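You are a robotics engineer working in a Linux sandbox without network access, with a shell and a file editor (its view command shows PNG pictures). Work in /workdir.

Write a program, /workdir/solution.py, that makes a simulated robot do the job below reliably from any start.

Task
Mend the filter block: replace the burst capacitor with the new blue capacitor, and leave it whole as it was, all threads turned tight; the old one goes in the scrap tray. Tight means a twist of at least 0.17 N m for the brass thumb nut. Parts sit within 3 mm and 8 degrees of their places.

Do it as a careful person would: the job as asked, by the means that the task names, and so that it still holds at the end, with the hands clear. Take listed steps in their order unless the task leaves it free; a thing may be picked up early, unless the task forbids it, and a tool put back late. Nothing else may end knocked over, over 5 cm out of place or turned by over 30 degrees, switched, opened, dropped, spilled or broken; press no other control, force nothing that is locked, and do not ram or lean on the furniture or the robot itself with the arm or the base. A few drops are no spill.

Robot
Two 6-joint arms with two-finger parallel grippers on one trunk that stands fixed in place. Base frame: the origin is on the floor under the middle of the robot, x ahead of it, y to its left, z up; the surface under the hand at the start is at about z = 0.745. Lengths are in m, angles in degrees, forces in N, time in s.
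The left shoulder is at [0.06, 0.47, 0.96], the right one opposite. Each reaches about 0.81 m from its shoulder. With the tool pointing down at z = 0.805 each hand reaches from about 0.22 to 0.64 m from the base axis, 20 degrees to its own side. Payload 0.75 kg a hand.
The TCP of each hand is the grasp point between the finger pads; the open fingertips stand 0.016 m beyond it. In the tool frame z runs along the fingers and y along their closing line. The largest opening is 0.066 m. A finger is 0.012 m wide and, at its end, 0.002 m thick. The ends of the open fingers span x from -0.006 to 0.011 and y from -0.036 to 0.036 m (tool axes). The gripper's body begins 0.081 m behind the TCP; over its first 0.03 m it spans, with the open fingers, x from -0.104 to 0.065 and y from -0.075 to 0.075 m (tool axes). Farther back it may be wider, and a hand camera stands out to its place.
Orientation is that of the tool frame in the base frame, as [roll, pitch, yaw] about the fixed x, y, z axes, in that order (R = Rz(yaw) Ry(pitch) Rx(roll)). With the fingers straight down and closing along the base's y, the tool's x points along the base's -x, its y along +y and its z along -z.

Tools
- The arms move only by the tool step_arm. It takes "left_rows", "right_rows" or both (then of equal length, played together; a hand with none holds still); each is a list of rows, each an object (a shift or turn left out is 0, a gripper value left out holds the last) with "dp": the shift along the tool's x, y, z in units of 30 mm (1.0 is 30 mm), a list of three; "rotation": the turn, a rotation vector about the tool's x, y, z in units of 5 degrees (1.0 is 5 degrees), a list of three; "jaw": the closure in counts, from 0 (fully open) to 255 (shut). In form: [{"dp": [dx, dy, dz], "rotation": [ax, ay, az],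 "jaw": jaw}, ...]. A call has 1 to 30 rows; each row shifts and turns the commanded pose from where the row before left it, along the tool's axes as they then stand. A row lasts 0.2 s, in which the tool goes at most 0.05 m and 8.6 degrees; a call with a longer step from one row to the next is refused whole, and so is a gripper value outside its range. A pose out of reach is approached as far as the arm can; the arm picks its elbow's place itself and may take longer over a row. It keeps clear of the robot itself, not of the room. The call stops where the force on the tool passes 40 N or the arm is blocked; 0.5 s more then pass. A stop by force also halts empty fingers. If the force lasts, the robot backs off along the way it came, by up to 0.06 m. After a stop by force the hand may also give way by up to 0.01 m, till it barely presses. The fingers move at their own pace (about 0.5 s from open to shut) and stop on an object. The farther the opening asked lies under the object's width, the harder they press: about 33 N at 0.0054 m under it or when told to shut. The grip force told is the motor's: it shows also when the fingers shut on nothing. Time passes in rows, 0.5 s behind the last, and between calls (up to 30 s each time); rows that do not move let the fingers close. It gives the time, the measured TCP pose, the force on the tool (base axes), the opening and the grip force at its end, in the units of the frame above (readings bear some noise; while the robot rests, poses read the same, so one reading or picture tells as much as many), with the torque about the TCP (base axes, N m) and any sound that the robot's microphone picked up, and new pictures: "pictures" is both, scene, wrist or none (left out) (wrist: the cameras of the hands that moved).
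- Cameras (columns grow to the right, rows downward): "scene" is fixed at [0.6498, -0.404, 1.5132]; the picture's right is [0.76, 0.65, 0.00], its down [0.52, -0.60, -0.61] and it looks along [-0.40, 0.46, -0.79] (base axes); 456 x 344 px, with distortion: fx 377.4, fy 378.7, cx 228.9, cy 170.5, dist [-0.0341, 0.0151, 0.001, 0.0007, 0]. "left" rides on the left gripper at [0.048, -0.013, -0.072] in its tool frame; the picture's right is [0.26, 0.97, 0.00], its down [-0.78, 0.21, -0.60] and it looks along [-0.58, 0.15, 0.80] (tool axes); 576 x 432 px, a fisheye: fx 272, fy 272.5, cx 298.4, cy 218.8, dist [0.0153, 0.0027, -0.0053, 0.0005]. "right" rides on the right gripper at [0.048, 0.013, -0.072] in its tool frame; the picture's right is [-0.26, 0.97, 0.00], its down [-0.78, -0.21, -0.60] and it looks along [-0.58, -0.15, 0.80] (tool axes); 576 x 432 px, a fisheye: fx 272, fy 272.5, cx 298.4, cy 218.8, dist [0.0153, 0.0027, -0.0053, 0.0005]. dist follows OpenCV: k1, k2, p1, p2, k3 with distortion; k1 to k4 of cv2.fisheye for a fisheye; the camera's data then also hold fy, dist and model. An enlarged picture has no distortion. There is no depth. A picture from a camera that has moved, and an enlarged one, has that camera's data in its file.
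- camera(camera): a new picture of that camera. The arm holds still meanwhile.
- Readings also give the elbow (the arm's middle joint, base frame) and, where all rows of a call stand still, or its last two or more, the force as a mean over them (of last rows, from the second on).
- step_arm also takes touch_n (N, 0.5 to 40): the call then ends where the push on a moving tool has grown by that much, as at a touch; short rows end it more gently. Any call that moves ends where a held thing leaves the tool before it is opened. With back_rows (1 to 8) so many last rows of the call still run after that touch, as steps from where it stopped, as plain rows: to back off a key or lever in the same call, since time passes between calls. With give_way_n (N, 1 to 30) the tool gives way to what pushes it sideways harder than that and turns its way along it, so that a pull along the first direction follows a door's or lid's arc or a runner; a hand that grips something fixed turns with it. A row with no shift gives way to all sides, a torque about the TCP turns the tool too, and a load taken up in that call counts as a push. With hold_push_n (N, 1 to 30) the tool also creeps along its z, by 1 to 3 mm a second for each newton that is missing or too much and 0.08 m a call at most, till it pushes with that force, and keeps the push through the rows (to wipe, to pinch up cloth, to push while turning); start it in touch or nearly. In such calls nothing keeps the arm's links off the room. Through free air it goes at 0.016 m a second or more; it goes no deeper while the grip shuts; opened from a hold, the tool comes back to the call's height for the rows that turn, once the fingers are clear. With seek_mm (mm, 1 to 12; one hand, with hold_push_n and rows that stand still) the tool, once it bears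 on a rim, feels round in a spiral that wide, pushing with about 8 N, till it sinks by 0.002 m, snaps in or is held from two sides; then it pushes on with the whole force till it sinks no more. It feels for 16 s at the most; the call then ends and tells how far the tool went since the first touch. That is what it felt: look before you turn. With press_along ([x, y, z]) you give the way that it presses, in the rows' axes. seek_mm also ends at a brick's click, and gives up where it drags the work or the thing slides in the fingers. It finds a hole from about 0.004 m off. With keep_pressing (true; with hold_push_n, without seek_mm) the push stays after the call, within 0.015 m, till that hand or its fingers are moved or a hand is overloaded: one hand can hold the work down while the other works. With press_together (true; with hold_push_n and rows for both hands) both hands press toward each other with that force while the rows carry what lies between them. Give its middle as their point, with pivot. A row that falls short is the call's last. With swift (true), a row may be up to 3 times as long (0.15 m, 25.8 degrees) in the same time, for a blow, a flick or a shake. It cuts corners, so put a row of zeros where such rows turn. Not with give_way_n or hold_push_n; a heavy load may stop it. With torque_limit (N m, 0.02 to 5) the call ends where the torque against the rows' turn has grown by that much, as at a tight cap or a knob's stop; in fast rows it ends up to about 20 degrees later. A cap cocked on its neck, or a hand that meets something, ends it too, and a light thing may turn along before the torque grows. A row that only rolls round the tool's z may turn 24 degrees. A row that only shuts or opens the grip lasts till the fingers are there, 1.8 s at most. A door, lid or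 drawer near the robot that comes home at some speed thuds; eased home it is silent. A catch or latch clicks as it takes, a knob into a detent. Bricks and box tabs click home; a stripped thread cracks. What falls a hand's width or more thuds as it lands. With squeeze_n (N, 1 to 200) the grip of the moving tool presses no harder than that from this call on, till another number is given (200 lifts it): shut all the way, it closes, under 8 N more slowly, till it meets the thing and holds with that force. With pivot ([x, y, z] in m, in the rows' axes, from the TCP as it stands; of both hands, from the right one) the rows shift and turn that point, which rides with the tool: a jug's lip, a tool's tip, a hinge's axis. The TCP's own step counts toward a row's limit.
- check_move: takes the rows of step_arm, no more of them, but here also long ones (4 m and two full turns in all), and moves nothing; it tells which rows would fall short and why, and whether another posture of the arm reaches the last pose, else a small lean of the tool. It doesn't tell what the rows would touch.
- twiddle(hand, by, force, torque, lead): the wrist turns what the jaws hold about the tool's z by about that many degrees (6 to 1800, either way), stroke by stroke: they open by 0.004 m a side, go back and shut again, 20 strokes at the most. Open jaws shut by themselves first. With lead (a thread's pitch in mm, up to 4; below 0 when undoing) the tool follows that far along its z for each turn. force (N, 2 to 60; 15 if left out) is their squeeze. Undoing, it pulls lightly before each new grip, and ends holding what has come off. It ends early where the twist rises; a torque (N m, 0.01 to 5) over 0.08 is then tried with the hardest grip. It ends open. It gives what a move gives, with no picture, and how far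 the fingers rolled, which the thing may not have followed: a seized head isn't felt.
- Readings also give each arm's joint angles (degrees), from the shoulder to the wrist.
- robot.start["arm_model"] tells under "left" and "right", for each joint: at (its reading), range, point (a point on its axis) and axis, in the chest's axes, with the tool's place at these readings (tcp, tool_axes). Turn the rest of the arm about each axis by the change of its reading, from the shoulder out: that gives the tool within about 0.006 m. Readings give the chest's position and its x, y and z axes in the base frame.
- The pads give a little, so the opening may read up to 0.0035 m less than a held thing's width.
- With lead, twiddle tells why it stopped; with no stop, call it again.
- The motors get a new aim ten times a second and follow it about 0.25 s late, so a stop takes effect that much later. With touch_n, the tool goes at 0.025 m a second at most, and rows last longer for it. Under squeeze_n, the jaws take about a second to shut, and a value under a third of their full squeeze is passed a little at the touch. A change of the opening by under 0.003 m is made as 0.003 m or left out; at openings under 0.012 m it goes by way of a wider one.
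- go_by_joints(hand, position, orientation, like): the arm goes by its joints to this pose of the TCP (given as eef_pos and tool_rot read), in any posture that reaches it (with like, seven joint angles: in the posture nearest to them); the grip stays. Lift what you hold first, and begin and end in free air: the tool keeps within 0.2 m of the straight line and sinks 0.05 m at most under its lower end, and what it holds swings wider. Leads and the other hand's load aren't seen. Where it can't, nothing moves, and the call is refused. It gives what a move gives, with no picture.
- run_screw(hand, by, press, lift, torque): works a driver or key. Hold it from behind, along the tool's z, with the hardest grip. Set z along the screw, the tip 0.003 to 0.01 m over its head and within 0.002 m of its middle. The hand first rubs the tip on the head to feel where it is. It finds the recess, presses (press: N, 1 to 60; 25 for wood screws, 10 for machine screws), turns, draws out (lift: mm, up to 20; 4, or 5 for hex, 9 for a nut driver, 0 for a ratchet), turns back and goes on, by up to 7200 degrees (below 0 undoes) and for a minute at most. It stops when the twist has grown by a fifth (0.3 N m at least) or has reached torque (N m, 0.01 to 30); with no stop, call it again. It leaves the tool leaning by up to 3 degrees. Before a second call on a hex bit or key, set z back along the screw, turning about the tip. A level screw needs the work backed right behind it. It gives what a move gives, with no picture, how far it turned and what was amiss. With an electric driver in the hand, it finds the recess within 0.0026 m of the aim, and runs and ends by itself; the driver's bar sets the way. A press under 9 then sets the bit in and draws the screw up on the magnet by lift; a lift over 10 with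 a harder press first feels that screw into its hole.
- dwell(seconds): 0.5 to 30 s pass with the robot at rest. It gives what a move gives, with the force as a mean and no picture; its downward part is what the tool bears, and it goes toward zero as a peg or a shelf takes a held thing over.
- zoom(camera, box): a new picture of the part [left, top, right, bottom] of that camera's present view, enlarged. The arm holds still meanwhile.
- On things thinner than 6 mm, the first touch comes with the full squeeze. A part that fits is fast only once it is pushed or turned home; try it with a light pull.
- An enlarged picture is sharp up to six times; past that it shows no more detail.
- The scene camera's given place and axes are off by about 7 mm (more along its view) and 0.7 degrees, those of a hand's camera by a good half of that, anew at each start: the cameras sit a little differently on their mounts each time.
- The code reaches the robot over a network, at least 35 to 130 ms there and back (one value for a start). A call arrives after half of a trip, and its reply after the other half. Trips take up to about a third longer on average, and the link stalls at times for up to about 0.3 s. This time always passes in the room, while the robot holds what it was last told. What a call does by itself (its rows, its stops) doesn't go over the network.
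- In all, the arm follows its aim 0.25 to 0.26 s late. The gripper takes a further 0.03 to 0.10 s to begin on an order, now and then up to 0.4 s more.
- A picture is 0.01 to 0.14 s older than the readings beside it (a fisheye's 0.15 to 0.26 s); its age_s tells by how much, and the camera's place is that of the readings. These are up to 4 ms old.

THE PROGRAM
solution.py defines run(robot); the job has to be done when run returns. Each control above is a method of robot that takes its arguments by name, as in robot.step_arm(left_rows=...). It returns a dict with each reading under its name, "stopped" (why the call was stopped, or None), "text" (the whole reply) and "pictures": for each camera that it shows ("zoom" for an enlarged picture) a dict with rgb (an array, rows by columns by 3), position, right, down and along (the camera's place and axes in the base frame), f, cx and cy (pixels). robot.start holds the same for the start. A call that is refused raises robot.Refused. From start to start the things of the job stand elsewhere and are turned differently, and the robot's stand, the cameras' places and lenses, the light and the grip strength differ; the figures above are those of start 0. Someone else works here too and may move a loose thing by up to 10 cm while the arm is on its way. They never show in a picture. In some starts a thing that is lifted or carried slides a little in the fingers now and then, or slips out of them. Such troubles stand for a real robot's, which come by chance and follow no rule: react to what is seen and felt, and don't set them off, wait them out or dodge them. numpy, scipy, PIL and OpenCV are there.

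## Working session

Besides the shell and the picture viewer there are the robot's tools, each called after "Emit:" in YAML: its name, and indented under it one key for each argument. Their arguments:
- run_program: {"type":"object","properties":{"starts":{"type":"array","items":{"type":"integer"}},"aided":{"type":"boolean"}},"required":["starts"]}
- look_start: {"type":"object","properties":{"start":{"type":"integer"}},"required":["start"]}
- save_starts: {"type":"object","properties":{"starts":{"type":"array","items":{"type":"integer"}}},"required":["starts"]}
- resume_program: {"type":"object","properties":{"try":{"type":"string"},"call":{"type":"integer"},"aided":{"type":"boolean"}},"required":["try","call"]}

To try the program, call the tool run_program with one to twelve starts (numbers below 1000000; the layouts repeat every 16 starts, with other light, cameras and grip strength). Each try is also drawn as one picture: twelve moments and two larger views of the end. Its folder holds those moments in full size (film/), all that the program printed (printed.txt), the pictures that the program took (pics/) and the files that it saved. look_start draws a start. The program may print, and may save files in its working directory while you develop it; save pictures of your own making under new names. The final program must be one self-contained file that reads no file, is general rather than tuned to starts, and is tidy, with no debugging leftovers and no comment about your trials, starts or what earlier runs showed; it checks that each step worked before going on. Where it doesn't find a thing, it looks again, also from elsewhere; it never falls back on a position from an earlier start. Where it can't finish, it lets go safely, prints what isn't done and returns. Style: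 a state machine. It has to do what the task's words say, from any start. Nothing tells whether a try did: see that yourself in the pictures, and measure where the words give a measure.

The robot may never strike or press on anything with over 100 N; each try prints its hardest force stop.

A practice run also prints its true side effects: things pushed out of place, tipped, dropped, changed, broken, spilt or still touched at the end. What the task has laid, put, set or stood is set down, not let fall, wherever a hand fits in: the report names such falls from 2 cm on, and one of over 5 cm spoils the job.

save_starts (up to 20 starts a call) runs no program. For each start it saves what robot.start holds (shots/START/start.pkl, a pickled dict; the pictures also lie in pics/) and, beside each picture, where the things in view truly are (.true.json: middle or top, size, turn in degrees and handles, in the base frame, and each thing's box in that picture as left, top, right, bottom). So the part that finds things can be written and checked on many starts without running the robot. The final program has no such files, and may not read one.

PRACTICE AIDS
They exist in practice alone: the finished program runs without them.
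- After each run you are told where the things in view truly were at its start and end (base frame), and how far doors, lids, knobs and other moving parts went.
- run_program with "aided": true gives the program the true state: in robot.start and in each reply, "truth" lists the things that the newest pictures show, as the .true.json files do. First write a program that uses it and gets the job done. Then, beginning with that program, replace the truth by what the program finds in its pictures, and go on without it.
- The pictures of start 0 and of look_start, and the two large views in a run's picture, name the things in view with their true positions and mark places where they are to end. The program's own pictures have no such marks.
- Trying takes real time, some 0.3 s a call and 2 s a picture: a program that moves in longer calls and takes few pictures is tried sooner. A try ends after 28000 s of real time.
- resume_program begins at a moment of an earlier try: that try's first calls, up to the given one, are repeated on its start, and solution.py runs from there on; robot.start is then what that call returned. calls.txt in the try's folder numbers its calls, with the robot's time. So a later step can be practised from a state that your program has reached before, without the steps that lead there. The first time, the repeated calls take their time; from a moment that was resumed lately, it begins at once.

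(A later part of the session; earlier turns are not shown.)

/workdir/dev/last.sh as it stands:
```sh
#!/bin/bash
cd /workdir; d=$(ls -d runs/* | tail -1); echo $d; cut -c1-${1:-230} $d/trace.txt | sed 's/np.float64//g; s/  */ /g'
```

```bash
cd /workdir && dev/last.sh 330
```

```text
runs/024_start13
 #216 t=336 l play/ n=19 {'touch_n': 4} p=[ 1.5 63.4 28.5] tilt=[-0.3 -0. ] j=44 sp=534 F=[1.5, 0.5, 2.5] tw=-0.00 gap=22.3 stopped in row 9 (left hand): the force on the tool changed by as much as was asked; the commanded pose now lies on the row's line, as far along as th 
 #217 t=348 l exp/ n=2 {'hold_push_n': 5, 'seek_mm': 3} p=[ 1. 64.5 23.4] tilt=[-0.3 0.1] j=44 sp=532 F=[-0.2, -1.2, 4.4] tw=0.01 gap=22.0 stopped in row 2 (left hand): it sank and bears again, or is held from two sides; the commanded pose is now the measured one 
0.0, 1.0]]
stopped in row 2 (left hand): it sank and bears again, or is held from two sides; the commanded pose is now the measured one
seek [-0.21 64.74 5.82] [{'name': 'brass thumb nut', 'centre': [0.424, 0.093, 0.829], 'yaw': -157.0, 'tilt': 0, 'foot_top_z': [0.824, 0.835]}]
 #219 t=349 l grip/regrip n=1 p=[ 1.8 63.8 23.1] tilt=[ 0. -0.1] j=44 sp=532 F=[1.8, -1.4, 0.2] tw=-0.02 gap=38.1 
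 #220 t=351 l roll/regrip n=5 {'torque_limit': 0.3} p=[ 1.9 64. 23.1] tilt=[-0. -0.1] j=159 sp=532 F=[1.7, -2.1, 0.9] tw=-0.02 gap=38.1 
 #221 t=352 l play/regrip n=3 p=[-1. 64.2 23.7] tilt=[-0.7 -0.2] j=160 sp=531 F=[3.4, -3.9, -1.5] tw=-0.03 gap=38.1 
 #222 t=354 l grip/take n=1 {'squeeze_n': 15} p=[-0.1 65.9 23.7] tilt=[-0.6 0.2] j=160 sp=531 F=[-0.7, 0.4, 0.1] tw=-0.06 gap=24.2 
 #223 t=357 l roll/ n=14 {'torque_limit': 0.1} p=[-0.5 65. 23.9] tilt=[-0.6 0. ] j=-160 sp=531 F=[2.0, -2.1, -3.3] tw=0.04 gap=24.2 
stroke 0 [{'name': 'brass thumb nut', 'centre': [0.424, 0.093, 0.829], 'yaw': -112.0, 'tilt': 0, 'foot_top_z': [0.824, 0.835]}]
 #225 t=358 l grip/regrip n=1 p=[-0.8 64.8 24. ] tilt=[-0.6 -0.1] j=-160 sp=531 F=[0.3, -0.9, -1.1] tw=-0.01 gap=38.1 
 #226 t=361 l roll/regrip n=14 {'torque_limit': 0.3} p=[-0.8 64.1 24.9] tilt=[-0.7 -0.2] j=159 sp=531 F=[2.5, -1.9, -1.3] tw=-0.04 gap=38.1 
 #227 t=363 l grip/take n=1 {'squeeze_n': 15} p=[ 0.4 64.9 24.8] tilt=[-0.4 -0.2] j=160 sp=531 F=[3.5, -2.9, 0.6] tw=-0.00 gap=24.2 
 #228 t=366 l roll/ n=14 {'torque_limit': 0.1} p=[ 0.3 64.8 24.5] tilt=[-0.4 -0.3] j=-160 sp=531 F=[1.0, -0.6, 0.5] tw=0.09 gap=24.2 
stroke 1 [{'name': 'brass thumb nut', 'centre': [0.424, 0.093, 0.828], 'yaw': -71.0, 'tilt': 0, 'foot_top_z': [0.823, 0.834]}]
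 #230 t=367 l grip/regrip n=1 p=[-0.1 65.2 24.6] tilt=[-0.6 -0.2] j=-160 sp=531 F=[0.1, -0.5, 0.1] tw=0.09 gap=38.1 
 #231 t=371 l roll/regrip n=14 {'torque_limit': 0.3} p=[ 0.4 64.9 24.7] tilt=[-0.3 -0.2] j=160 sp=531 F=[1.0, -0.9, -0.8] tw=-0.02 gap=38.1 
 #232 t=372 l grip/take n=1 {'squeeze_n': 15} p=[ 0.5 64.7 24.9] tilt=[-0.3 -0.3] j=160 sp=531 F=[0.7, -1.5, 1.0] tw=0.01 gap=23.9 
 #233 t=376 l roll/ n=14 {'torque_limit': 0.1} p=[ 0.4 64.8 24.3] tilt=[-0.4 -0.4] j=-159 sp=530 F=[0.9, -0.8, 0.1] tw=0.03 gap=23.9 
stroke 2 [{'name': 'brass thumb nut', 'centre': [0.424, 0.093, 0.827], 'yaw': -31.0, 'tilt': 0, 'foot_top_z': [0.822, 0.833]}]
 #235 t=377 l grip/regrip n=1 p=[ 0.3 64.8 24.4] tilt=[-0.4 -0.4] j=-160 sp=530 F=[0.7, -1.1, -0.8] tw=0.09 gap=38.1 
 #236 t=380 l roll/regrip n=14 {'torque_limit': 0.3} p=[ 0.6 64.5 25.2] tilt=[-0.3 -0.5] j=159 sp=531 F=[0.6, -1.5, 0.1] tw=-0.03 gap=38.1 
 #237 t=381 l play/regrip n=3 p=[ 1.5 62.3 24.4] tilt=[ 0.1 -1.1] j=159 sp=530 F=[2.0, -2.2, 0.5] tw=-0.02 gap=38.1 
 #238 t=382 l play/regrip n=3 p=[ 0. 65.1 22.6] tilt=[-0.3 -0.5] j=159 sp=529 F=[0.5, -1.6, 0.0] tw=0.01 gap=38.1 
 #239 t=384 l grip/take n=1 {'squeeze_n': 15} p=[-0.1 65.7 22.2] tilt=[-0.2 -0.5] j=158 sp=528 F=[2.9, -1.9, 3.0] tw=0.01 gap=23.9 
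 #240 t=388 l roll/ n=14 {'torque_limit': 0.1} p=[ 0.5 64.8 21.8] tilt=[ 0. -0.6] j=-161 sp=529 F=[2.0, -1.1, -0.7] tw=0.04 gap=22.6 
stroke 3 [{'name': 'brass thumb nut', 'centre': [0.424, 0.093, 0.826], 'yaw': 0.0, 'tilt': 0, 'foot_top_z': [0.821, 0.832]}]
 #242 t=389 l grip/regrip n=1 p=[-0.8 66.1 22.1] tilt=[-0.4 -0.3] j=-161 sp=529 F=[-1.4, 1.3, -0.1] tw=0.06 gap=37.5 
 #243 t=390 l play/regrip n=3 p=[ 0.3 64.4 22. ] tilt=[-0.1 -0.8] j=-161 sp=529 F=[-0.3, -0.2, -0.2] tw=-0.03 gap=37.5 
 #244 t=394 l roll/regrip n=14 {'torque_limit': 0.3} p=[ 0.1 64.1 21.3] tilt=[-0. -0.9] j=159 sp=528 F=[-0.4, 1.0, -0.6] tw=-0.01 gap=37.5 
 #245 t=395 l grip/take n=1 {'squeeze_n': 15} p=[ 0.2 64.6 21.3] tilt=[-0.1 -0.8] j=160 sp=528 F=[0.2, 1.4, 0.3] tw=-0.02 gap=22.6 
 #246 t=399 l roll/ n=14 {'torque_limit': 0.1} p=[ 0.3 64.6 20.9] tilt=[ 0. -0.8] j=-159 sp=528 F=[-1.0, 1.6, 0.6] tw=0.03 gap=22.6 
stroke 4 [{'name': 'brass thumb nut', 'centre': [0.424, 0.093, 0.826], 'yaw': 44.0, 'tilt': 0, 'foot_top_z': [0.82, 0.831]}]
 #248 t=400 l grip/regrip n=1 p=[ 0.7 64.2 21. ] tilt=[ 0.2 -1. ] j=-160 sp=528 F=[-0.5, 0.5, -0.5] tw=0.07 gap=37.5 
 #249 t=403 l roll/regrip n=14 {'torque_limit': 0.3} p=[ 0.2 63.8 21.1] tilt=[ 0.1 -1.1] j=159 sp=528 F=[0.9, -0.3, -0.3] tw=-0.01 gap=37.5 
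 #250 t=405 l grip/take n=1 {'squeeze_n': 15} p=[ 0.6 63.3 20.9] tilt=[ 0.2 -1. ] j=160 sp=528 F=[-0.6, 0.6, 1.0] tw=-0.03 gap=22.6 
 #251 t=410 l roll/ n=14 {'torque_limit': 0.1} p=[ 1.5 64.1 20.4] tilt=[ 0.2 -1.1] j=-160 sp=528 F=[0.5, 0.6, 0.6] tw=0.05 gap=22.6 
stroke 5 [{'name': 'brass thumb nut', 'centre': [0.424, 0.093, 0.825], 'yaw': 88.0, 'tilt': 0, 'foot_top_z': [0.819, 0.83]}]
 #253 t=411 l grip/regrip n=1 p=[ 0.8 64.9 20.2] tilt=[-0.1 -0.9] j=-160 sp=528 F=[-1.9, 2.8, -0.2] tw=0.03 gap=37.5 
 #254 t=414 l roll/regrip n=14 {'torque_limit': 0.3} p=[ 1.8 63.6 20.4] tilt=[ 0.3 -1.2] j=159 sp=528 F=[0.4, -0.8, -0.5] tw=-0.01 gap=37.5 
 #255 t=416 l play/regrip n=3 p=[-2.3 65.1 20. ] tilt=[-0.1 -0. ] j=161 sp=528 F=[-2.5, 2.2, 0.4] tw=-0.01 gap=37.5 
 #256 t=417 l play/regrip n=3 p=[ 0.7 62.6 20.2] tilt=[ 0.9 -0.7] j=161 sp=528 F=[0.7, -0.7, 1.1] tw=0.04 gap=37.5 
 #257 t=418 l grip/take n=1 {'squeeze_n': 15} p=[ 0.5 63.4 19.7] tilt=[ 0.9 -0.4] j=160 sp=528 F=[-0.5, 2.0, 2.2] tw=0.06 gap=22.6 
 #258 t=422 l roll/ n=14 {'torque_limit': 0.1} p=[ 1.2 64. 19.3] tilt=[ 0.9 -0.4] j=-159 sp=528 F=[0.2, -0.4, 0.4] tw=0.02 gap=22.6 
stroke 6 [{'name': 'brass thumb nut', 'centre': [0.424, 0.093, 0.824], 'yaw': 132.0, 'tilt': 0, 'foot_top_z': [0.818, 0.829]}]
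 #260 t=423 l grip/regrip n=1 p=[ 0.7 63.9 19.3] tilt=[ 0.8 -0.4] j=-160 sp=528 F=[-1.3, 1.1, 0.6] tw=-0.03 gap=38.4 
 #261 t=426 l roll/regrip n=14 {'torque_limit': 0.3} p=[ 0.5 62.7 19.6] tilt=[ 0.9 -0.5] j=159 sp=528 F=[-0.1, -0.6, 0.4] tw=-0.03 gap=38.4 
 #262 t=427 l play/regrip n=3 p=[-0.6 63.8 19.4] tilt=[ 0.6 -0.2] j=160 sp=528 F=[-0.1, -1.1, 0.1] tw=-0.02 gap=38.4 
 #263 t=429 l grip/take n=1 {'squeeze_n': 15} p=[-0.4 65.2 19.6] tilt=[0.6 0. ] j=160 sp=528 F=[0.8, 0.5, 0.0] tw=-0.05 gap=22.9 
 #264 t=432 l roll/ n=14 {'torque_limit': 0.1} p=[-0.4 64.7 19.2] tilt=[ 0.5 -0.1] j=15 sp=528 F=[1.1, 0.8, 2.0] tw=-0.09 gap=22.9 stopped in row 8 (left hand): the torque grew by the amount asked; the commanded pose is now the measured one 
stroke 7 [{'name': 'brass thumb nut', 'centre': [0.424, 0.093, 0.823], 'yaw': -6.0, 'tilt': 0, 'foot_top_z': [0.818, 0.829]}]
== down at call 265
 #266 t=433 l grip/regrip n=1 p=[ 0.5 64.1 19.2] tilt=[ 0.7 -0.2] j=15 sp=528 F=[0.2, 0.1, -0.3] tw=0.01 gap=37.5 
 #267 t=435 l roll/regrip n=7 {'torque_limit': 0.3} p=[ 0.2 63.2 19.3] tilt=[ 0.7 -0.5] j=160 sp=528 F=[0.2, -0.8, 0.1] tw=0.00 gap=37.5 
 #268 t=436 l grip/take n=1 {'squeeze_n': 200} p=[ 0.4 63.3 19.3] tilt=[ 0.6 -0.5] j=160 sp=528 F=[-1.2, 1.2, 0.0] tw=-0.05 gap=22.9 
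 #269 t=438 l roll/ n=30 {'torque_limit': 0.2} p=[ 0.4 63.3 19.3] tilt=[ 0.6 -0.5] j=151 sp=528 F=[0.0, -0.9, 3.6] tw=-0.10 gap=22.0 stopped in row 6 (left hand): the torque grew by the amount asked; the commanded pose is now the measured one 
tight 0.2 -0.07457431169123421 22.0 [{'name': 'brass thumb nut', 'centre': [0.424, 0.093, 0.823], 'yaw': -6.0, 'tilt': 0, 'foot_top_z': [0.818, 0.829]}]
 #272 t=441 l grip/regrip n=1 p=[-0.1 62.7 19.3] tilt=[ 0.5 -0.7] j=151 sp=528 F=[0.5, -0.4, -0.9] tw=-0.06 gap=38.1 
 #273 t=441 l roll/regrip n=1 {'torque_limit': 0.3} p=[ 0.6 63.5 19.3] tilt=[ 0.8 -0.4] j=160 sp=528 F=[-1.0, -0.5, 0.2] tw=-0.07 gap=38.1 
 #274 t=442 l grip/take n=1 {'squeeze_n': 200} p=[ 0.5 63.2 19.3] tilt=[ 0.7 -0.5] j=160 sp=528 F=[1.4, -1.0, 2.8] tw=-0.01 gap=22.9 
 #275 t=445 l roll/ n=30 {'torque_limit': 0.3} p=[ 0.6 62.9 19.3] tilt=[ 0.8 -0.6] j=148 sp=528 F=[0.6, -1.4, 3.4] tw=-0.17 gap=22.0 stopped in row 8 (left hand): the torque grew by the amount asked; the commanded pose is now the measured one 
tight 0.3 -0.11443304380805012 22.0 [{'name': 'brass thumb nut', 'centre': [0.424, 0.093, 0.823], 'yaw': -7.0, 'tilt': 0, 'foot_top_z': [0.818, 0.829]}]
 #278 t=447 l grip/regrip n=1 p=[ 0.7 63.4 19.2] tilt=[ 0.8 -0.5] j=148 sp=528 F=[-0.3, 1.2, -0.6] tw=-0.05 gap=38.1 
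 #279 t=448 l roll/regrip n=1 {'torque_limit': 0.3} p=[ 0.6 62.7 19.2] tilt=[ 0.8 -0.6] j=160 sp=528 F=[1.3, -0.6, -0.1] tw=-0.03 gap=38.1 
 #280 t=449 l play/regrip n=3 p=[-0.1 63.4 19.1] tilt=[ 0.6 -0.5] j=160 sp=528 F=[0.0, 0.0, 0.0] tw=-0.03 gap=38.1 
 #281 t=450 l grip/take n=1 {'squeeze_n': 200} p=[ 0.3 63.7 19.1] tilt=[ 0.6 -0.4] j=160 sp=528 F=[0.8, -1.8, 0.5] tw=-0.09 gap=22.9 
 #282 t=454 l roll/ n=30 {'torque_limit': 0.4} p=[ 0.5 63.2 19.4] tilt=[ 0.7 -0.6] j=142 sp=528 F=[-0.8, -1.1, 3.5] tw=-0.11 gap=22.3 stopped in row 11 (left hand): the torque grew by the amount asked; the commanded pose is now the measured one 
tight 0.4 -0.033400225801023066 22.3 [{'name': 'brass thumb nut', 'centre': [0.424, 0.093, 0.823], 'yaw': -10.0, 'tilt': 0, 'foot_top_z': [0.818, 0.829]}]
 #285 t=456 l grip/regrip n=1 p=[ 0.6 63.6 19.4] tilt=[ 0.7 -0.5] j=142 sp=528 F=[-1.7, 0.2, -1.0] tw=-0.05 gap=38.4 
 #286 t=457 l roll/regrip n=1 {'torque_limit': 0.3} p=[ 0.5 63. 19.4] tilt=[ 0.8 -0.7] j=160 sp=527 F=[2.0, -2.4, 0.9] tw=-0.01 gap=38.4 
 #287 t=458 l grip/take n=1 {'squeeze_n': 200} p=[ 0.5 63.1 19.4] tilt=[ 0.7 -0.8] j=160 sp=527 F=[0.4, -1.0, -0.5] tw=-0.12 gap=23.2 
 #288 t=467 l roll/ n=30 {'torque_limit': 0.5} p=[-6.5 51. 20. ] tilt=[ 1.2 -2. ] j=109 sp=528 F=[2.3, -2.4, -0.2] tw=0.00 gap=0.0 stopped in row 26 (left hand): the held thing left the tool; the commanded pose is now the measured one 
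tight 0.5 -0.041439875180320745 0.0 [{'name': 'brass thumb nut', 'centre': [0.424, 0.094, 0.823], 'yaw': -11.0, 'tilt': 0, 'foot_top_z': [0.818, 0.829]}]
 #291 t=469 l grip/regrip n=1 p=[-7.7 52.6 19.8] tilt=[ 0.7 -1.5] j=109 sp=528 F=[-1.4, 1.9, 0.1] tw=0.01 gap=38.1 
 #292 t=470 l play/regrip n=3 p=[-0.4 62.7 19.9] tilt=[ 0.6 -0.7] j=109 sp=528 F=[-0.3, 0.2, 0.8] tw=0.03 gap=38.1 
 #293 t=471 l roll/regrip n=3 {'torque_limit': 0.3} p=[-0.4 64.1 20.3] tilt=[ 0.3 -0.6] j=159 sp=528 F=[-2.5, 3.5, 0.7] tw=-0.06 gap=38.1 
 #294 t=472 l grip/take n=1 {'squeeze_n': 200} p=[ 0.5 64.4 20.2] tilt=[ 0.4 -0.5] j=159 sp=528 F=[-1.4, 0.7, 0.1] tw=-0.07 gap=23.2 
 #295 t=480 l roll/ n=30 {'torque_limit': 0.6} p=[-5.7 52.1 20.6] tilt=[ 0.9 -2. ] j=107 sp=528 F=[1.6, -2.2, -0.3] tw=-0.02 gap=0.0 stopped in row 27 (left hand): the held thing left the tool; the commanded pose is now the measured one 
tight 0.6 0.02066588012446975 0.0 [{'name': 'brass thumb nut', 'centre': [0.424, 0.095, 0.823], 'yaw': -12.0, 'tilt': 0, 'foot_top_z': [0.818, 0.829]}]
 #298 t=482 l grip/ n=1 p=[-7.1 52.7 20.9] tilt=[ 0.6 -1.8] j=107 sp=528 F=[-0.3, -0.3, 0.4] tw=0.02 gap=38.1 
```

```bash
cd /workdir; ls; wc -l src/*.py dev/*; cat src/10_geometry.py src/30_parts.py
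```

```text
dev
pics
runs
shots
solution.py
src
start0
    125 src/10_geometry.py
    278 src/20_pictures.py
    186 src/30_parts.py
    252 src/40_arm.py
    283 src/50_bench.py
    170 src/60_job.py
     16 dev/core.py
     89 dev/devtail.py
      7 dev/ed.py
     32 dev/geo.py
      2 dev/last.sh
      2 dev/mk.sh
     13 dev/mont.py
     13 dev/show.py
      0 dev/src_v0
     29 dev/t1.py
     24 dev/t10.py
     24 dev/t11.py
     12 dev/t12.py
     33 dev/t13.py
     31 dev/t14.py
     31 dev/t15.py
     23 dev/t16.py
      9 dev/t17.py
     10 dev/t18.py
     13 dev/t2.pkl
     27 dev/t2.py
    225 dev/t3.pkl
     18 dev/t3.py
      4 dev/t4.py
     28 dev/t5.py
     20 dev/t6.py
     15 dev/t7.py
     25 dev/t8.py
     16 dev/t9.py
     91 dev/trk.py
     64 dev/xlib.py
     39 dev/xp.py
   2279 total
"""Replace the burst capacitor of the filter block and close the block again.

Lengths are in mm and angles in degrees, and places are counted from the middle of the closed
cover's top, with x toward the choke.  The motor readings are too coarse for the job, so every fine
move is steered by fitting edge models of the parts to the pictures of the hand cameras.
"""
import itertools
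import math

import cv2
import numpy as np
from scipy.ndimage import gaussian_filter1d, map_coordinates
from scipy.spatial.transform import Rotation

inv = np.linalg.inv
norm = np.linalg.norm
SAME = np.eye(4)
X, Y, UP = np.eye(3)


class Trouble(Exception):
    """A step did not work."""


# ---------------------------------------------------------------- rigid poses and solids

def pose(turn=None, place=(0, 0, 0)):
    m = np.eye(4)
    m[:3, 3] = place
    if turn is not None:
        m[:3, :3] = turn
    return m


def shift(x=0.0, y=0.0, z=0.0):
    return pose(place=(x, y, z))


def rot(vector):
    return Rotation.from_rotvec(vector, degrees=True).as_matrix()


def rotvec(matrix):
    return Rotation.from_matrix(matrix[:3, :3]).as_rotvec(degrees=True)


def spin(angle, axis=UP):
    return pose(rot(angle * axis))


def apply(m, points):
    return np.asarray(points, float) @ m[:3, :3].T + m[:3, 3]


def difference(target, now):
    """The shift and the turn, in the outer frame's axes, that lead from one pose to another."""
    return np.r_[target[:3, 3] - now[:3, 3], rotvec(target[:3, :3] @ now[:3, :3].T)]


def displaced(m, six):
    return pose(rot(six[3:]) @ m[:3, :3], m[:3, 3] + six[:3])


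def distance(a, b):
    """How far apart two poses are, as seen from above."""
    return norm(a[:2, 3] - b[:2, 3])


def from_axes(axes, place):
    u, _, v = np.linalg.svd(np.array(axes, float).T)
    return pose(u @ v, place)


def heading(m):
    return math.degrees(math.atan2(m[1, 0], m[0, 0]))


def lean(m):
    """How far the z axis of a pose is from plumb."""
    return math.degrees(math.acos(min(abs(m[2, 2]), 1.0)))


def levelled(m):
    return shift(*m[:3, 3]) @ spin(heading(m))


def wrap(angle, period=360.0):
    return (angle + period / 2) % period - period / 2


def downward(place, yaw=0.0):
    """A tool pose with the fingers down; at yaw 0 they close along y and the camera is at -x."""
    return pose(rot(yaw * UP) @ np.diag([-1.0, 1.0, -1.0]), place)


class Solid:
    """A box between two corners, with its edges rounded."""

    def __init__(self, low, high, rounding=0.0, frame=SAME):
        self.low, self.high = np.array(low, float), np.array(high, float)
        self.rounding, self.frame, self.inward = rounding, frame, inv(frame)

    def moved(self, m):
        return Solid(self.low, self.high, self.rounding, m @ self.frame)

    def clearance(self, points):
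        p = apply(self.inward, points)
        out = np.maximum(self.low - p, p - self.high) + self.rounding
        return norm(np.maximum(out, 0), axis=-1) + np.minimum(out.max(-1), 0) - self.rounding

    def top_at(self, place):
        """The height of its top, if it lies under or over this place."""
        top = apply(self.frame, (self.low + self.high) / 2)[2] + (self.high[2] - self.low[2]) / 2
        return top if self.clearance([*place[:2], top - self.rounding - 0.5]) < 0 else -math.inf

    def hides(self, points, eye):
        """Which of the points cannot be seen from the eye."""
        p = apply(self.inward, points)
        ray = apply(self.inward, eye) - p
        ray = np.where(abs(ray) < 1e-6, 1e-6, ray)
        a, b = (self.low + self.rounding / 4 - p) / ray, (self.high - self.rounding / 4 - p) / ray
        enter, leave = np.minimum(a, b).max(1), np.maximum(a, b).min(1)
        return (leave > np.maximum(enter, 1.5 / norm(ray, axis=1))) & (enter < 1)


# ---------------------------------------------------------------- the hand and the block

OPEN = 66.0
TIP = 16.0                      # the fingertips stand so far beyond the TCP
# Cross-sections of a finger from its tip up, with y counted from its inner face.
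FINGER_SOLID = np.array([[(x0, 0, z), (x1, 0, z), (x1, y, z), (x0, y, z)] for x0, x1, y, z in (
    (-1.5, 9.5, 1.5, 16), (-4.5, 13.5, 9, -4), (-7, 19, 18, -25), (-9, 24, 34, -33), (-12, 24, 45, -55))], float)
FINGER_POINTS = np.array([(1 - u) * a + u * b for a, b in zip(FINGER_SOLID, FINGER_SOLID[1:]) for u in (0, 0.33, 0.67)])
FINGER_POINTS = np.vstack([*FINGER_POINTS, *(FINGER_POINTS + np.roll(FINGER_POINTS, 1, axis=1)) / 2])
BODY_POINTS = np.vstack([*level_grid(-104, 64, -72, 72, -81, 24), *level_grid(36, 68, -32, 32, -62, 16)])

TABLE_Z, BOARD_Z, PLATE_Z, DECK_Z = -73.0, -61.0, -37.5, -35.6
BLOCK_HEIGHT = 745.0 - TABLE_Z  # over the floor
BOARD = (-97.0, 123.0, -310.0, 310.0)
STUD_Y, STUD_TOP = 64.0, 12.0
SLOTS, SLOT_Z = (-38.0, 0.0, 38.0), -21.0
PITCH, THREAD = 1.0, 5.5        # a nut leaves its thread so high over the cover

GROUND = [Solid((-999, -999, -200), (999, 999, TABLE_Z)), Solid((*BOARD[::2], -200), (*BOARD[1::2], BOARD_Z))]
CHOKE = Solid((57, -30, -40), (90, 30, 6))
STUDS = [Solid((-3, y - 3, DECK_Z), (3, y + 3, STUD_TOP), 3) for y in (-STUD_Y, STUD_Y)]
FIXTURES = [Solid((-40, -100, BOARD_Z), (96, 100, PLATE_Z), 2), CHOKE, *STUDS,
            Solid((-52, 58, BOARD_Z), (108, 112, -54)), Solid((-52, -112, BOARD_Z), (108, -58, -54)),   # cleats
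            Solid((24, 140, BOARD_Z), (66, 180, -38))]                                                  # wooden rest

LABEL = rectangle(-13.13, 13.13, -35.2, 35.2, 0.3, 'warm')
DECK = rectangle(-33.85, 33.85, -81.7, 81.7, -35.4, 'warm', 3, 3)
PLATE = rectangle(-40, 96, -100.05, 100.05, -40.2, 'blue', 3, 4)


def hand_points(gap):
    finger = FINGER_POINTS + [0, gap / 2, 0]
    return np.vstack([finger, finger * [1, -1, 1], BODY_POINTS])


def finger_edges(gap):
    """The outlines of both fingertips, in the tool's frame."""
    sides = []
    for y, flare in ((-gap / 2, -8.7), (gap / 2, 8.7)):
        sides.append(segment((-4.3, y, -4), (-1, y, TIP), 'dark', 1, 1) + segment((-1, y, TIP), (9, y, TIP), 'dark', 1, 1)
                     + segment((9.5, y, TIP), (13.6, y + flare, -4), 'dark', 1, 4))
    return sides[0] + -sides[1]


def block_edges(eye, covered, solids):
    edges = DECK.outline(eye, 1.8) + PLATE.outline(eye)
    return (edges + LABEL if covered else edges).unhidden(eye, [CHOKE, *solids])


def find_block(picture):
    """The closed block, wherever it is in the picture, or None."""
    area = (0, 800, -500, 500)
    for _, guess in likely_poses(picture, Cover.patches, area, 0, range(-90, 90, 10), 3):
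        for turn in (0, 180):
            label = Fit(picture, lambda eye: LABEL, guess @ spin(turn), (10, 10, 20, 1, 1, 10), reaches=(8, 5, 3))
            if label.share > 0.4:
                fit = search(picture, lambda eye: block_edges(eye, True, Cover.solids), label.pose, (10, 10, 10, 4, 4, 4), 6)
                if fit.share > 0.55:
                    return fit.pose
    return None


# ---------------------------------------------------------------- the loose parts

class Part:
    """A loose part: how it looks, how it is held, and where it is.

    rest: the height of its origin over what it lies on; patches: coloured areas at the height
    patch_z; pinch: the point between the pads, in the part's frame and in the tool's; width and
    opening: the gap when it is held and before; lift: how far it has to go straight up or down."""

    twists = (0,)                           # the turns that its patches leave in doubt
    margin = 5.0                            # how far inside the board's edge it is laid

    def __init__(self, name, home=None):
        self.name, self.home = name, home
        self.pose = home
        self.seated = home is not None
        self.arm = self.held = None         # the arm that holds it, and its pose in that arm's tool

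    @property
    def place(self):
        return self.pose if self.arm is None else self.arm.pose @ self.held

    def lay(self, at):
        """Note that it lies loose at this pose."""
        self.pose, self.arm, self.seated = at, None, False

    def alike(self, at):
        """The poses that cannot be told from this one."""
        return [at]

    def grips(self):
        """The tool poses, in the part's frame, in which it can be held."""
        in_part, in_tool = self.pinch
        return [shift(*in_part) @ spin(yaw) @ spin(angle, Y) @ downward((0, 0, 0)) @ shift(*-np.array(in_tool))
                for yaw in self.grip_yaws for angle in (0, -6, 6, -12, 12, -18, 18)]


class Nut(Part):
    rest, patch_z, yaws = 0.0, 8.0, (0,)
    patches = [('yellow', -10, 10, -10, 10)]
    solids = [Solid((-12.5, -12.5, 0), (12.5, 12.5, 11), 4)]
    pinch, grip_yaws = ((0, 0, 5.5), (0, 0, 14)), (0,)
    width, opening, lift = 23.0, 38.0, 18.0
    RIM = circle((0, 0, 10.7), 12.6, 'yellow')
    HOLE = circle((0, 0, 11), 3.2, 'dark', 16)

    def __init__(self, name, home):
        super().__init__(name, home)
        self.turns = 0.0                    # by which it is undone

    @property
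    def height(self):
        return min(max(self.turns * PITCH, 0.0), THREAD)

    def edges(self, eye):
        return self.RIM.outline(eye, 10.4) + self.HOLE

    def alike(self, at):
        return [levelled(at) @ spin(yaw - heading(at)) for yaw in range(0, 360, 30)]


class Cover(Part):
    rest, patch_z, yaws = 36.0, 0.0, range(-90, 90, 10)
    patches = [('yellow', -12, 12, -34, 34)]
    solids = [Solid((-29, -76, -36), (29, 76, 0), 2)]
    pinch, grip_yaws = ((0, 0, -9), (2, 0, 9)), (-90, 90)
    width, opening, lift, margin = 57.5, OPEN, 30.0, -12.0

    def lay(self, at):
        super().lay(at @ spin(180 * (abs(wrap(heading(at) - heading(self.place))) > 90)))

    def edges(self, eye):
        return LABEL + circle((0, -STUD_Y, 0), 3.5, 'dark', 12) + circle((0, STUD_Y, 0), 3.5, 'dark', 12)


class Capacitor(Part):
    """Its x axis points to the red end."""
    rest, patch_z, yaws = 11.0, 3.0, range(0, 360, 15)
    solids = [Solid((-25, -11, -11), (25, 11, 11), 11)]
    pinch, grip_yaws = ((0, 0, 0), (2, 0, 11)), (0, 180)
    width, opening, lift = 21.0, 31.0, 25.0

    def __init__(self, name, colour, home=None):
        super().__init__(name, home)
        self.colour = colour

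    @property
    def patches(self):
        return [(self.colour, -19, 13, -9, 9), ('red', 15, 21, -9, 9)]

    def edges(self, eye):
        middle = math.atan2(eye[2], eye[1])
        half = math.acos(min(11 / math.hypot(eye[1], eye[2]), 0.9))

        def arc(x, radius, measure, first, sweep):
            ring = circle((0, 0, x), radius, measure, 12, first + 0.25, sweep - 0.5)
            return ring.moved(pose([[0, 0, 1], [1, 0, 0], [0, 1, 0]]))

        edges = arc(15.1, 11, 'red', middle - half, 2 * half)
        for sign in (-1, 1):
            y, z = 11 * math.cos(middle + sign * half), 11 * math.sin(middle + sign * half)
            side = segment((-19, y, z), (13, y, z), self.colour, 1.5) + segment((15, y, z), (20, y, z), 'red', 1.5, 1)
            edges = edges + (side if sign > 0 else -side)
        edges = edges + arc(-20.4, 10.6, self.colour, middle - half, 2 * half)
        if eye[0] > 21:
            return edges + arc(20.4, 10.6, 'red', middle + half, 2 * math.pi - 2 * half)
        return edges + -arc(20.4, 10.6, 'red', middle - half, 2 * half)

    def alike(self, at):
        return [at @ spin(angle, X) for angle in (0, -4, 4, -8, 8, -12, 12, -16, 16, -20, 20)]


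class Tray(Part):
    """Its origin lies in the middle of its floor."""
    rest, patch_z, yaws, twists = 4.0, 10.0, range(-90, 90, 10), (0, 90)
    patches = [('red', -44, 44, -54, 54)]
    solids = [Solid((-50, -60, -4), (-45, 60, 21)), Solid((45, -60, -4), (50, 60, 21)),
              Solid((-50, -60, -4), (50, -55, 21)), Solid((-50, 55, -4), (50, 60, 21))]
    RIM = rectangle(-50, 50, -60, 60, 21, 'red', 3, 8)

    def edges(self, eye):
        return self.RIM.outline(eye, 25)

wc: dev/src_v0: Is a directory
```

```bash
cd /workdir; cat src/40_arm.py
```

```text
# ---------------------------------------------------------------- the arms

FRICTION = np.array([0.25, 0.72, 0.28, 0.05, 0.13, 0.15])   # how far each joint trails its aim
EASY_SPAN, MAX_SPAN = 588.0, 597.0                          # from the shoulder to the wrist
MAX_ROLL = 160.0                                            # of the last joint


class Link:
    """The robot, with its newest readings."""

    def __init__(self, robot):
        self.robot, self.start, self.readings = robot, robot.start, robot.start
        self.origin = shift(z=BLOCK_HEIGHT)

    def call(self, name, **arguments):
        try:
            reply = getattr(self.robot, name)(**arguments)
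        except self.robot.Refused as refusal:
            raise Trouble(f'{name} was refused: {refusal}') from None
        if 'left_eef_pos' in reply:
            self.readings = reply
        return reply


class Arm:
    """One arm.  Its poses are true ones: the readings, put right by what the camera last saw."""

    def __init__(self, link, name):
        self.link, self.name = link, name
        self.side = 1 if name == 'left' else -1
        model = link.start['arm_model'][name]
        chest = inv(link.origin) @ shift(*1000 * np.array(link.start['chest position']))
        self.used = [0, 1, 3, 4, 5, 6]
        self.zero = np.array(model['at'])[self.used]
        self.axes = np.array(model['axis'])[self.used] @ chest[:3, :3].T
        self.axes /= norm(self.axes, axis=1)[:, None]
        self.points = apply(chest, 1000 * np.array(model['point'])[self.used])
        self.tool_at_zero = chest @ from_axes(model['tool_axes'], 1000 * np.array(model['tcp']))
        self.wrist = apply(inv(self.tool_at_zero), self.points[4])
        self.roll_sense = np.sign(self.axes[5] @ self.tool_at_zero[:3, 2])
        self.lens = Picture(link.start['pictures'][name], link.origin)
        self.told_mount = inv(self.read_pose(link.start)) @ self.lens.camera
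        self.mount = self.told_mount
        self.home = inv(link.origin) @ downward((290, self.side * 390, BLOCK_HEIGHT + 150))
        self.calibrated = self.oriented = False
        self.error = np.zeros(6)
        self.lead = np.zeros(6)

    # readings

    def reading(self, key):
        return np.array(self.link.readings[f'{self.name}_{key}'])

    def read_pose(self, readings):
        turn = Rotation.from_euler('xyz', readings[f'{self.name}_tool_rot'], degrees=True).as_matrix()
        return inv(self.link.origin) @ pose(turn, 1000 * np.array(readings[f'{self.name}_eef_pos']))

    @property
    def pose(self):
        return displaced(self.read_pose(self.link.readings), self.error)

    @property
    def joints(self):
        return self.reading('joint angles')[self.used]

    @property
    def gap(self):
        return 1000 * float(self.reading('finger_gap'))

    @property
    def twist(self):
        """The torque that resists a clockwise turn of the tool, with the wrist's own friction."""
        along = (self.link.origin @ self.read_pose(self.link.readings))[:3, 2]
        return -float(self.reading('wrist_torque') @ along)

    # kinematics

    def forward(self, joints):
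        """The tool's pose at these joint angles, and how it changes with each of them."""
        m, axes, points = np.eye(4), [], []
        for axis, point, angle in zip(self.axes, self.points, joints - self.zero):
            axes.append(m[:3, :3] @ axis)
            points.append(apply(m, point))
            turn = rot(axis * angle)
            m = m @ pose(turn, point - turn @ point)
        m = m @ self.tool_at_zero
        return m, np.c_[np.radians(np.cross(axes, m[:3, 3] - np.array(points))), axes].T

    def inverse(self, target, joints):
        for _ in range(25):
            now, slope = self.forward(joints)
            miss = difference(target, now)
            if norm(miss) < 0.01:
                return joints
            step = np.linalg.solve(slope, miss)
            joints = joints + step / max(1.0, abs(step).max() / 15)
        raise Trouble(f'the {self.name} hand cannot reach its goal')

    def span(self, target):
        return norm(apply(displaced(target, -self.error), self.wrist) - self.points[1])

    def roll_joint(self, target):
        """About the angle of the last joint at a pose with the fingers down."""
        outward = apply(target, self.wrist) - self.points[1]
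        bearing = math.degrees(math.atan2(outward[1], outward[0]))
        return self.roll_sense * wrap(bearing - heading(target) + 180)

    def eased(self, target, span=EASY_SPAN):
        """The pose, leant toward the shoulder as far as the arm needs to reach it."""
        axis = np.cross(UP, self.points[1] - target[:3, 3])
        for angle in np.arange(0, 45, 0.5):
            leant = pose(rot(angle * axis / norm(axis)) @ target[:3, :3], target[:3, 3])
            if self.span(leant) <= span:
                return leant
        raise Trouble(f'the {self.name} hand cannot reach its goal')

    # moves

    def play(self, path, jaw=None, rest=0, **options):
        """Go through these joint angles, a row each, with each aim led by the joint's friction."""
        start = before = self.joints
        lead, rows = self.lead, []
        aim = self.forward(before + lead)[0]
        for joints in path:
            moves = abs(joints - before) > 0.02
            lead = np.where(moves, np.sign(joints - before) * FRICTION, lead)
            before, new_aim = np.where(moves, joints, before), self.forward(joints + lead)[0]
            step = inv(aim) @ new_aim
            rows.append({'dp': list(step[:3, 3] / 30), 'rotation': list(rotvec(step) / 5)})
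            aim = new_aim
        rows += [{'dp': [0, 0, 0]} for _ in range(rest)]
        if jaw is not None:
            rows[0]['jaw'] = int(round(255 * (1 - jaw / OPEN)))
        for first in range(0, len(rows), 30):
            reply = self.link.call('step_arm', **{f'{self.name}_rows': rows[first:first + 30]}, **options)
            if reply['stopped']:
                self.lead = np.zeros(6)
                return reply['stopped']
        moved = self.joints - start
        plain = (abs(moved) > 0.15) & (len(path) <= 2)
        self.lead = np.where(plain, np.sign(moved) * FRICTION, lead)
        return None

    def path(self, target, step):
        """Joint angles along the straight way to a pose."""
        joints = self.joints
        start, way = self.forward(joints)[0], difference(target, self.pose)
        roll = self.roll_sense * (self.roll_joint(target) - joints[5])
        roll = wrap(way[5] + roll) - roll
        tilt = rotvec(rot(way[3:]) @ rot(-roll * UP))
        count = math.ceil(max(norm(way[:3]) / step, (abs(roll) + norm(tilt)) / 7.0, 1e-6))
        path = []
        for part in np.arange(1, count + 1) / count:
            turn = rot(part * tilt) @ rot(part * roll * UP) @ start[:3, :3]
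            joints = self.inverse(pose(turn, start[:3, 3] + part * way[:3]), joints)
            path.append(joints)
        return path

    def move(self, target, step=30.0, **options):
        """Go straight to a pose; gives the reason if the move was stopped."""
        return self.play(self.path(target, step), **options)

    def go(self, target, step=30.0, **options):
        """Go straight to a pose through free air."""
        stopped = self.move(target, step, **options)
        if stopped:
            raise Trouble(f'the {self.name} hand was stopped: {stopped}')

    def settle(self, target, within=0.6, height=2.5, tries=5):
        """Creep up on a pose.  The big joints move in jerks, so the wrist does as much as it can."""
        weights = 1 / np.array([within, within, height, 1.3, 1.3, 0.8])
        for _ in range(tries):
            miss = difference(target, self.pose) * weights
            if max(norm(miss[:2]), abs(miss[2]), norm(miss[3:5]), abs(miss[5])) < 1:
                return
            joints = self.joints
            slope = self.forward(joints)[1] * weights[:, None]
            options = []
            for big in ((), (0,), (2,), (1,), (0, 2), (0, 1), (1, 2), (0, 1, 2)):
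                free, step = [*big, 3, 4, 5], np.zeros(6)
                step[free] = 0.9 * np.linalg.lstsq(slope[:, free], miss, rcond=None)[0]
                take_up = abs(np.sign(step) * FRICTION - self.lead) * abs(np.sign(step)) * norm(slope[:3], axis=0)
                options.append((norm(slope @ step - miss) ** 2 + norm(0.08 * take_up) ** 2 + 0.4 * len(big), step))
            step = min(options, key=lambda option: option[0])[1]
            if abs(step).max() > 3:
                self.go(target, 8, rest=1)
            else:
                self.play([joints + step / 2, joints + step], rest=1)

    def sink(self, depth, step=2.0, **options):
        """Go straight down from where the hand is."""
        return self.move(shift(z=-depth) @ self.pose, step, **options)

    def rise(self, height, step=10.0, **options):
        return self.move(self.eased(shift(z=height) @ self.pose, MAX_SPAN), step, **options)

    def roll(self, angle, rise=0.0, step=23.5, **options):
        """Turn the tool about its own axis, clockwise from behind, while it moves up by rise."""
        count = max(1, math.ceil(abs(angle) / step))
        rows = [{'dp': [0, 0, -rise / 30 / count], 'rotation': [0, 0, angle / count / 5]} for _ in range(count)]
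        return self.link.call('step_arm', **{f'{self.name}_rows': rows}, **options)['stopped']

    def roll_left(self, sense):
        """The roll that takes the last joint to the end of its travel, clockwise for sense 1."""
        return sense * MAX_ROLL - self.roll_sense * self.joints[5]

    def grip(self, gap, force=None):
        options = {} if force is None else {'squeeze_n': force}
        self.link.call('step_arm', **{f'{self.name}_rows': [{'jaw': int(round(255 * (1 - gap / OPEN)))}]}, **options)
        return self.gap

    # pictures

    def picture(self, around=None):
        """A picture from the hand's camera, enlarged to these points if they are given."""
        if around is None:
            data = self.link.call('camera', camera=self.name)['pictures'][self.name]
        else:
            at = self.lens.project(apply(inv(self.pose @ self.mount), around))
            size = np.array(self.lens.rgb.shape[1::-1])
            half = np.clip(np.ptp(at, axis=0).max() / 2 + 10, 48, 170)
            middle = ((at.min(0) + at.max(0)) / 2).clip(half, size - half)
            box = [int(v) for v in (*(middle - half), *(middle + half))]
            data = self.link.call('zoom', camera=self.name, box=box)['pictures']['zoom']
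        picture = Picture(data, self.link.origin)
        picture.read_tool = picture.camera @ inv(self.told_mount)
        picture.gap = self.gap
        self.place_camera(picture)
        return picture

    def place_camera(self, picture):
        picture.tool = displaced(picture.read_tool, self.error)
        picture.camera = picture.tool @ self.mount

    def calibrate(self):
        """Find from the open fingertips how the camera sits on the hand."""
        edges = finger_edges(self.gap)
        picture = self.picture(apply(self.pose, edges.points))
        to_camera = inv(picture.tool) @ picture.camera
        frame = pose(to_camera[:3, :3], (4, 0, TIP))
        local = edges.moved(inv(frame))
        fit = search(picture, lambda eye: local, picture.tool @ frame, (6, 6, 6, 0.5, 0.5, 0.5), 9, 0.75,
                     past_fingers=False)
        if fit.share > 0.6:
            self.mount, self.calibrated = frame @ inv(fit.pose) @ picture.camera, True

    def correct(self, picture, block):
        """Put the readings right, given where the block was seen."""
        self.error, self.oriented = difference(inv(block) @ picture.tool, picture.read_tool), True
        self.place_camera(picture)
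```

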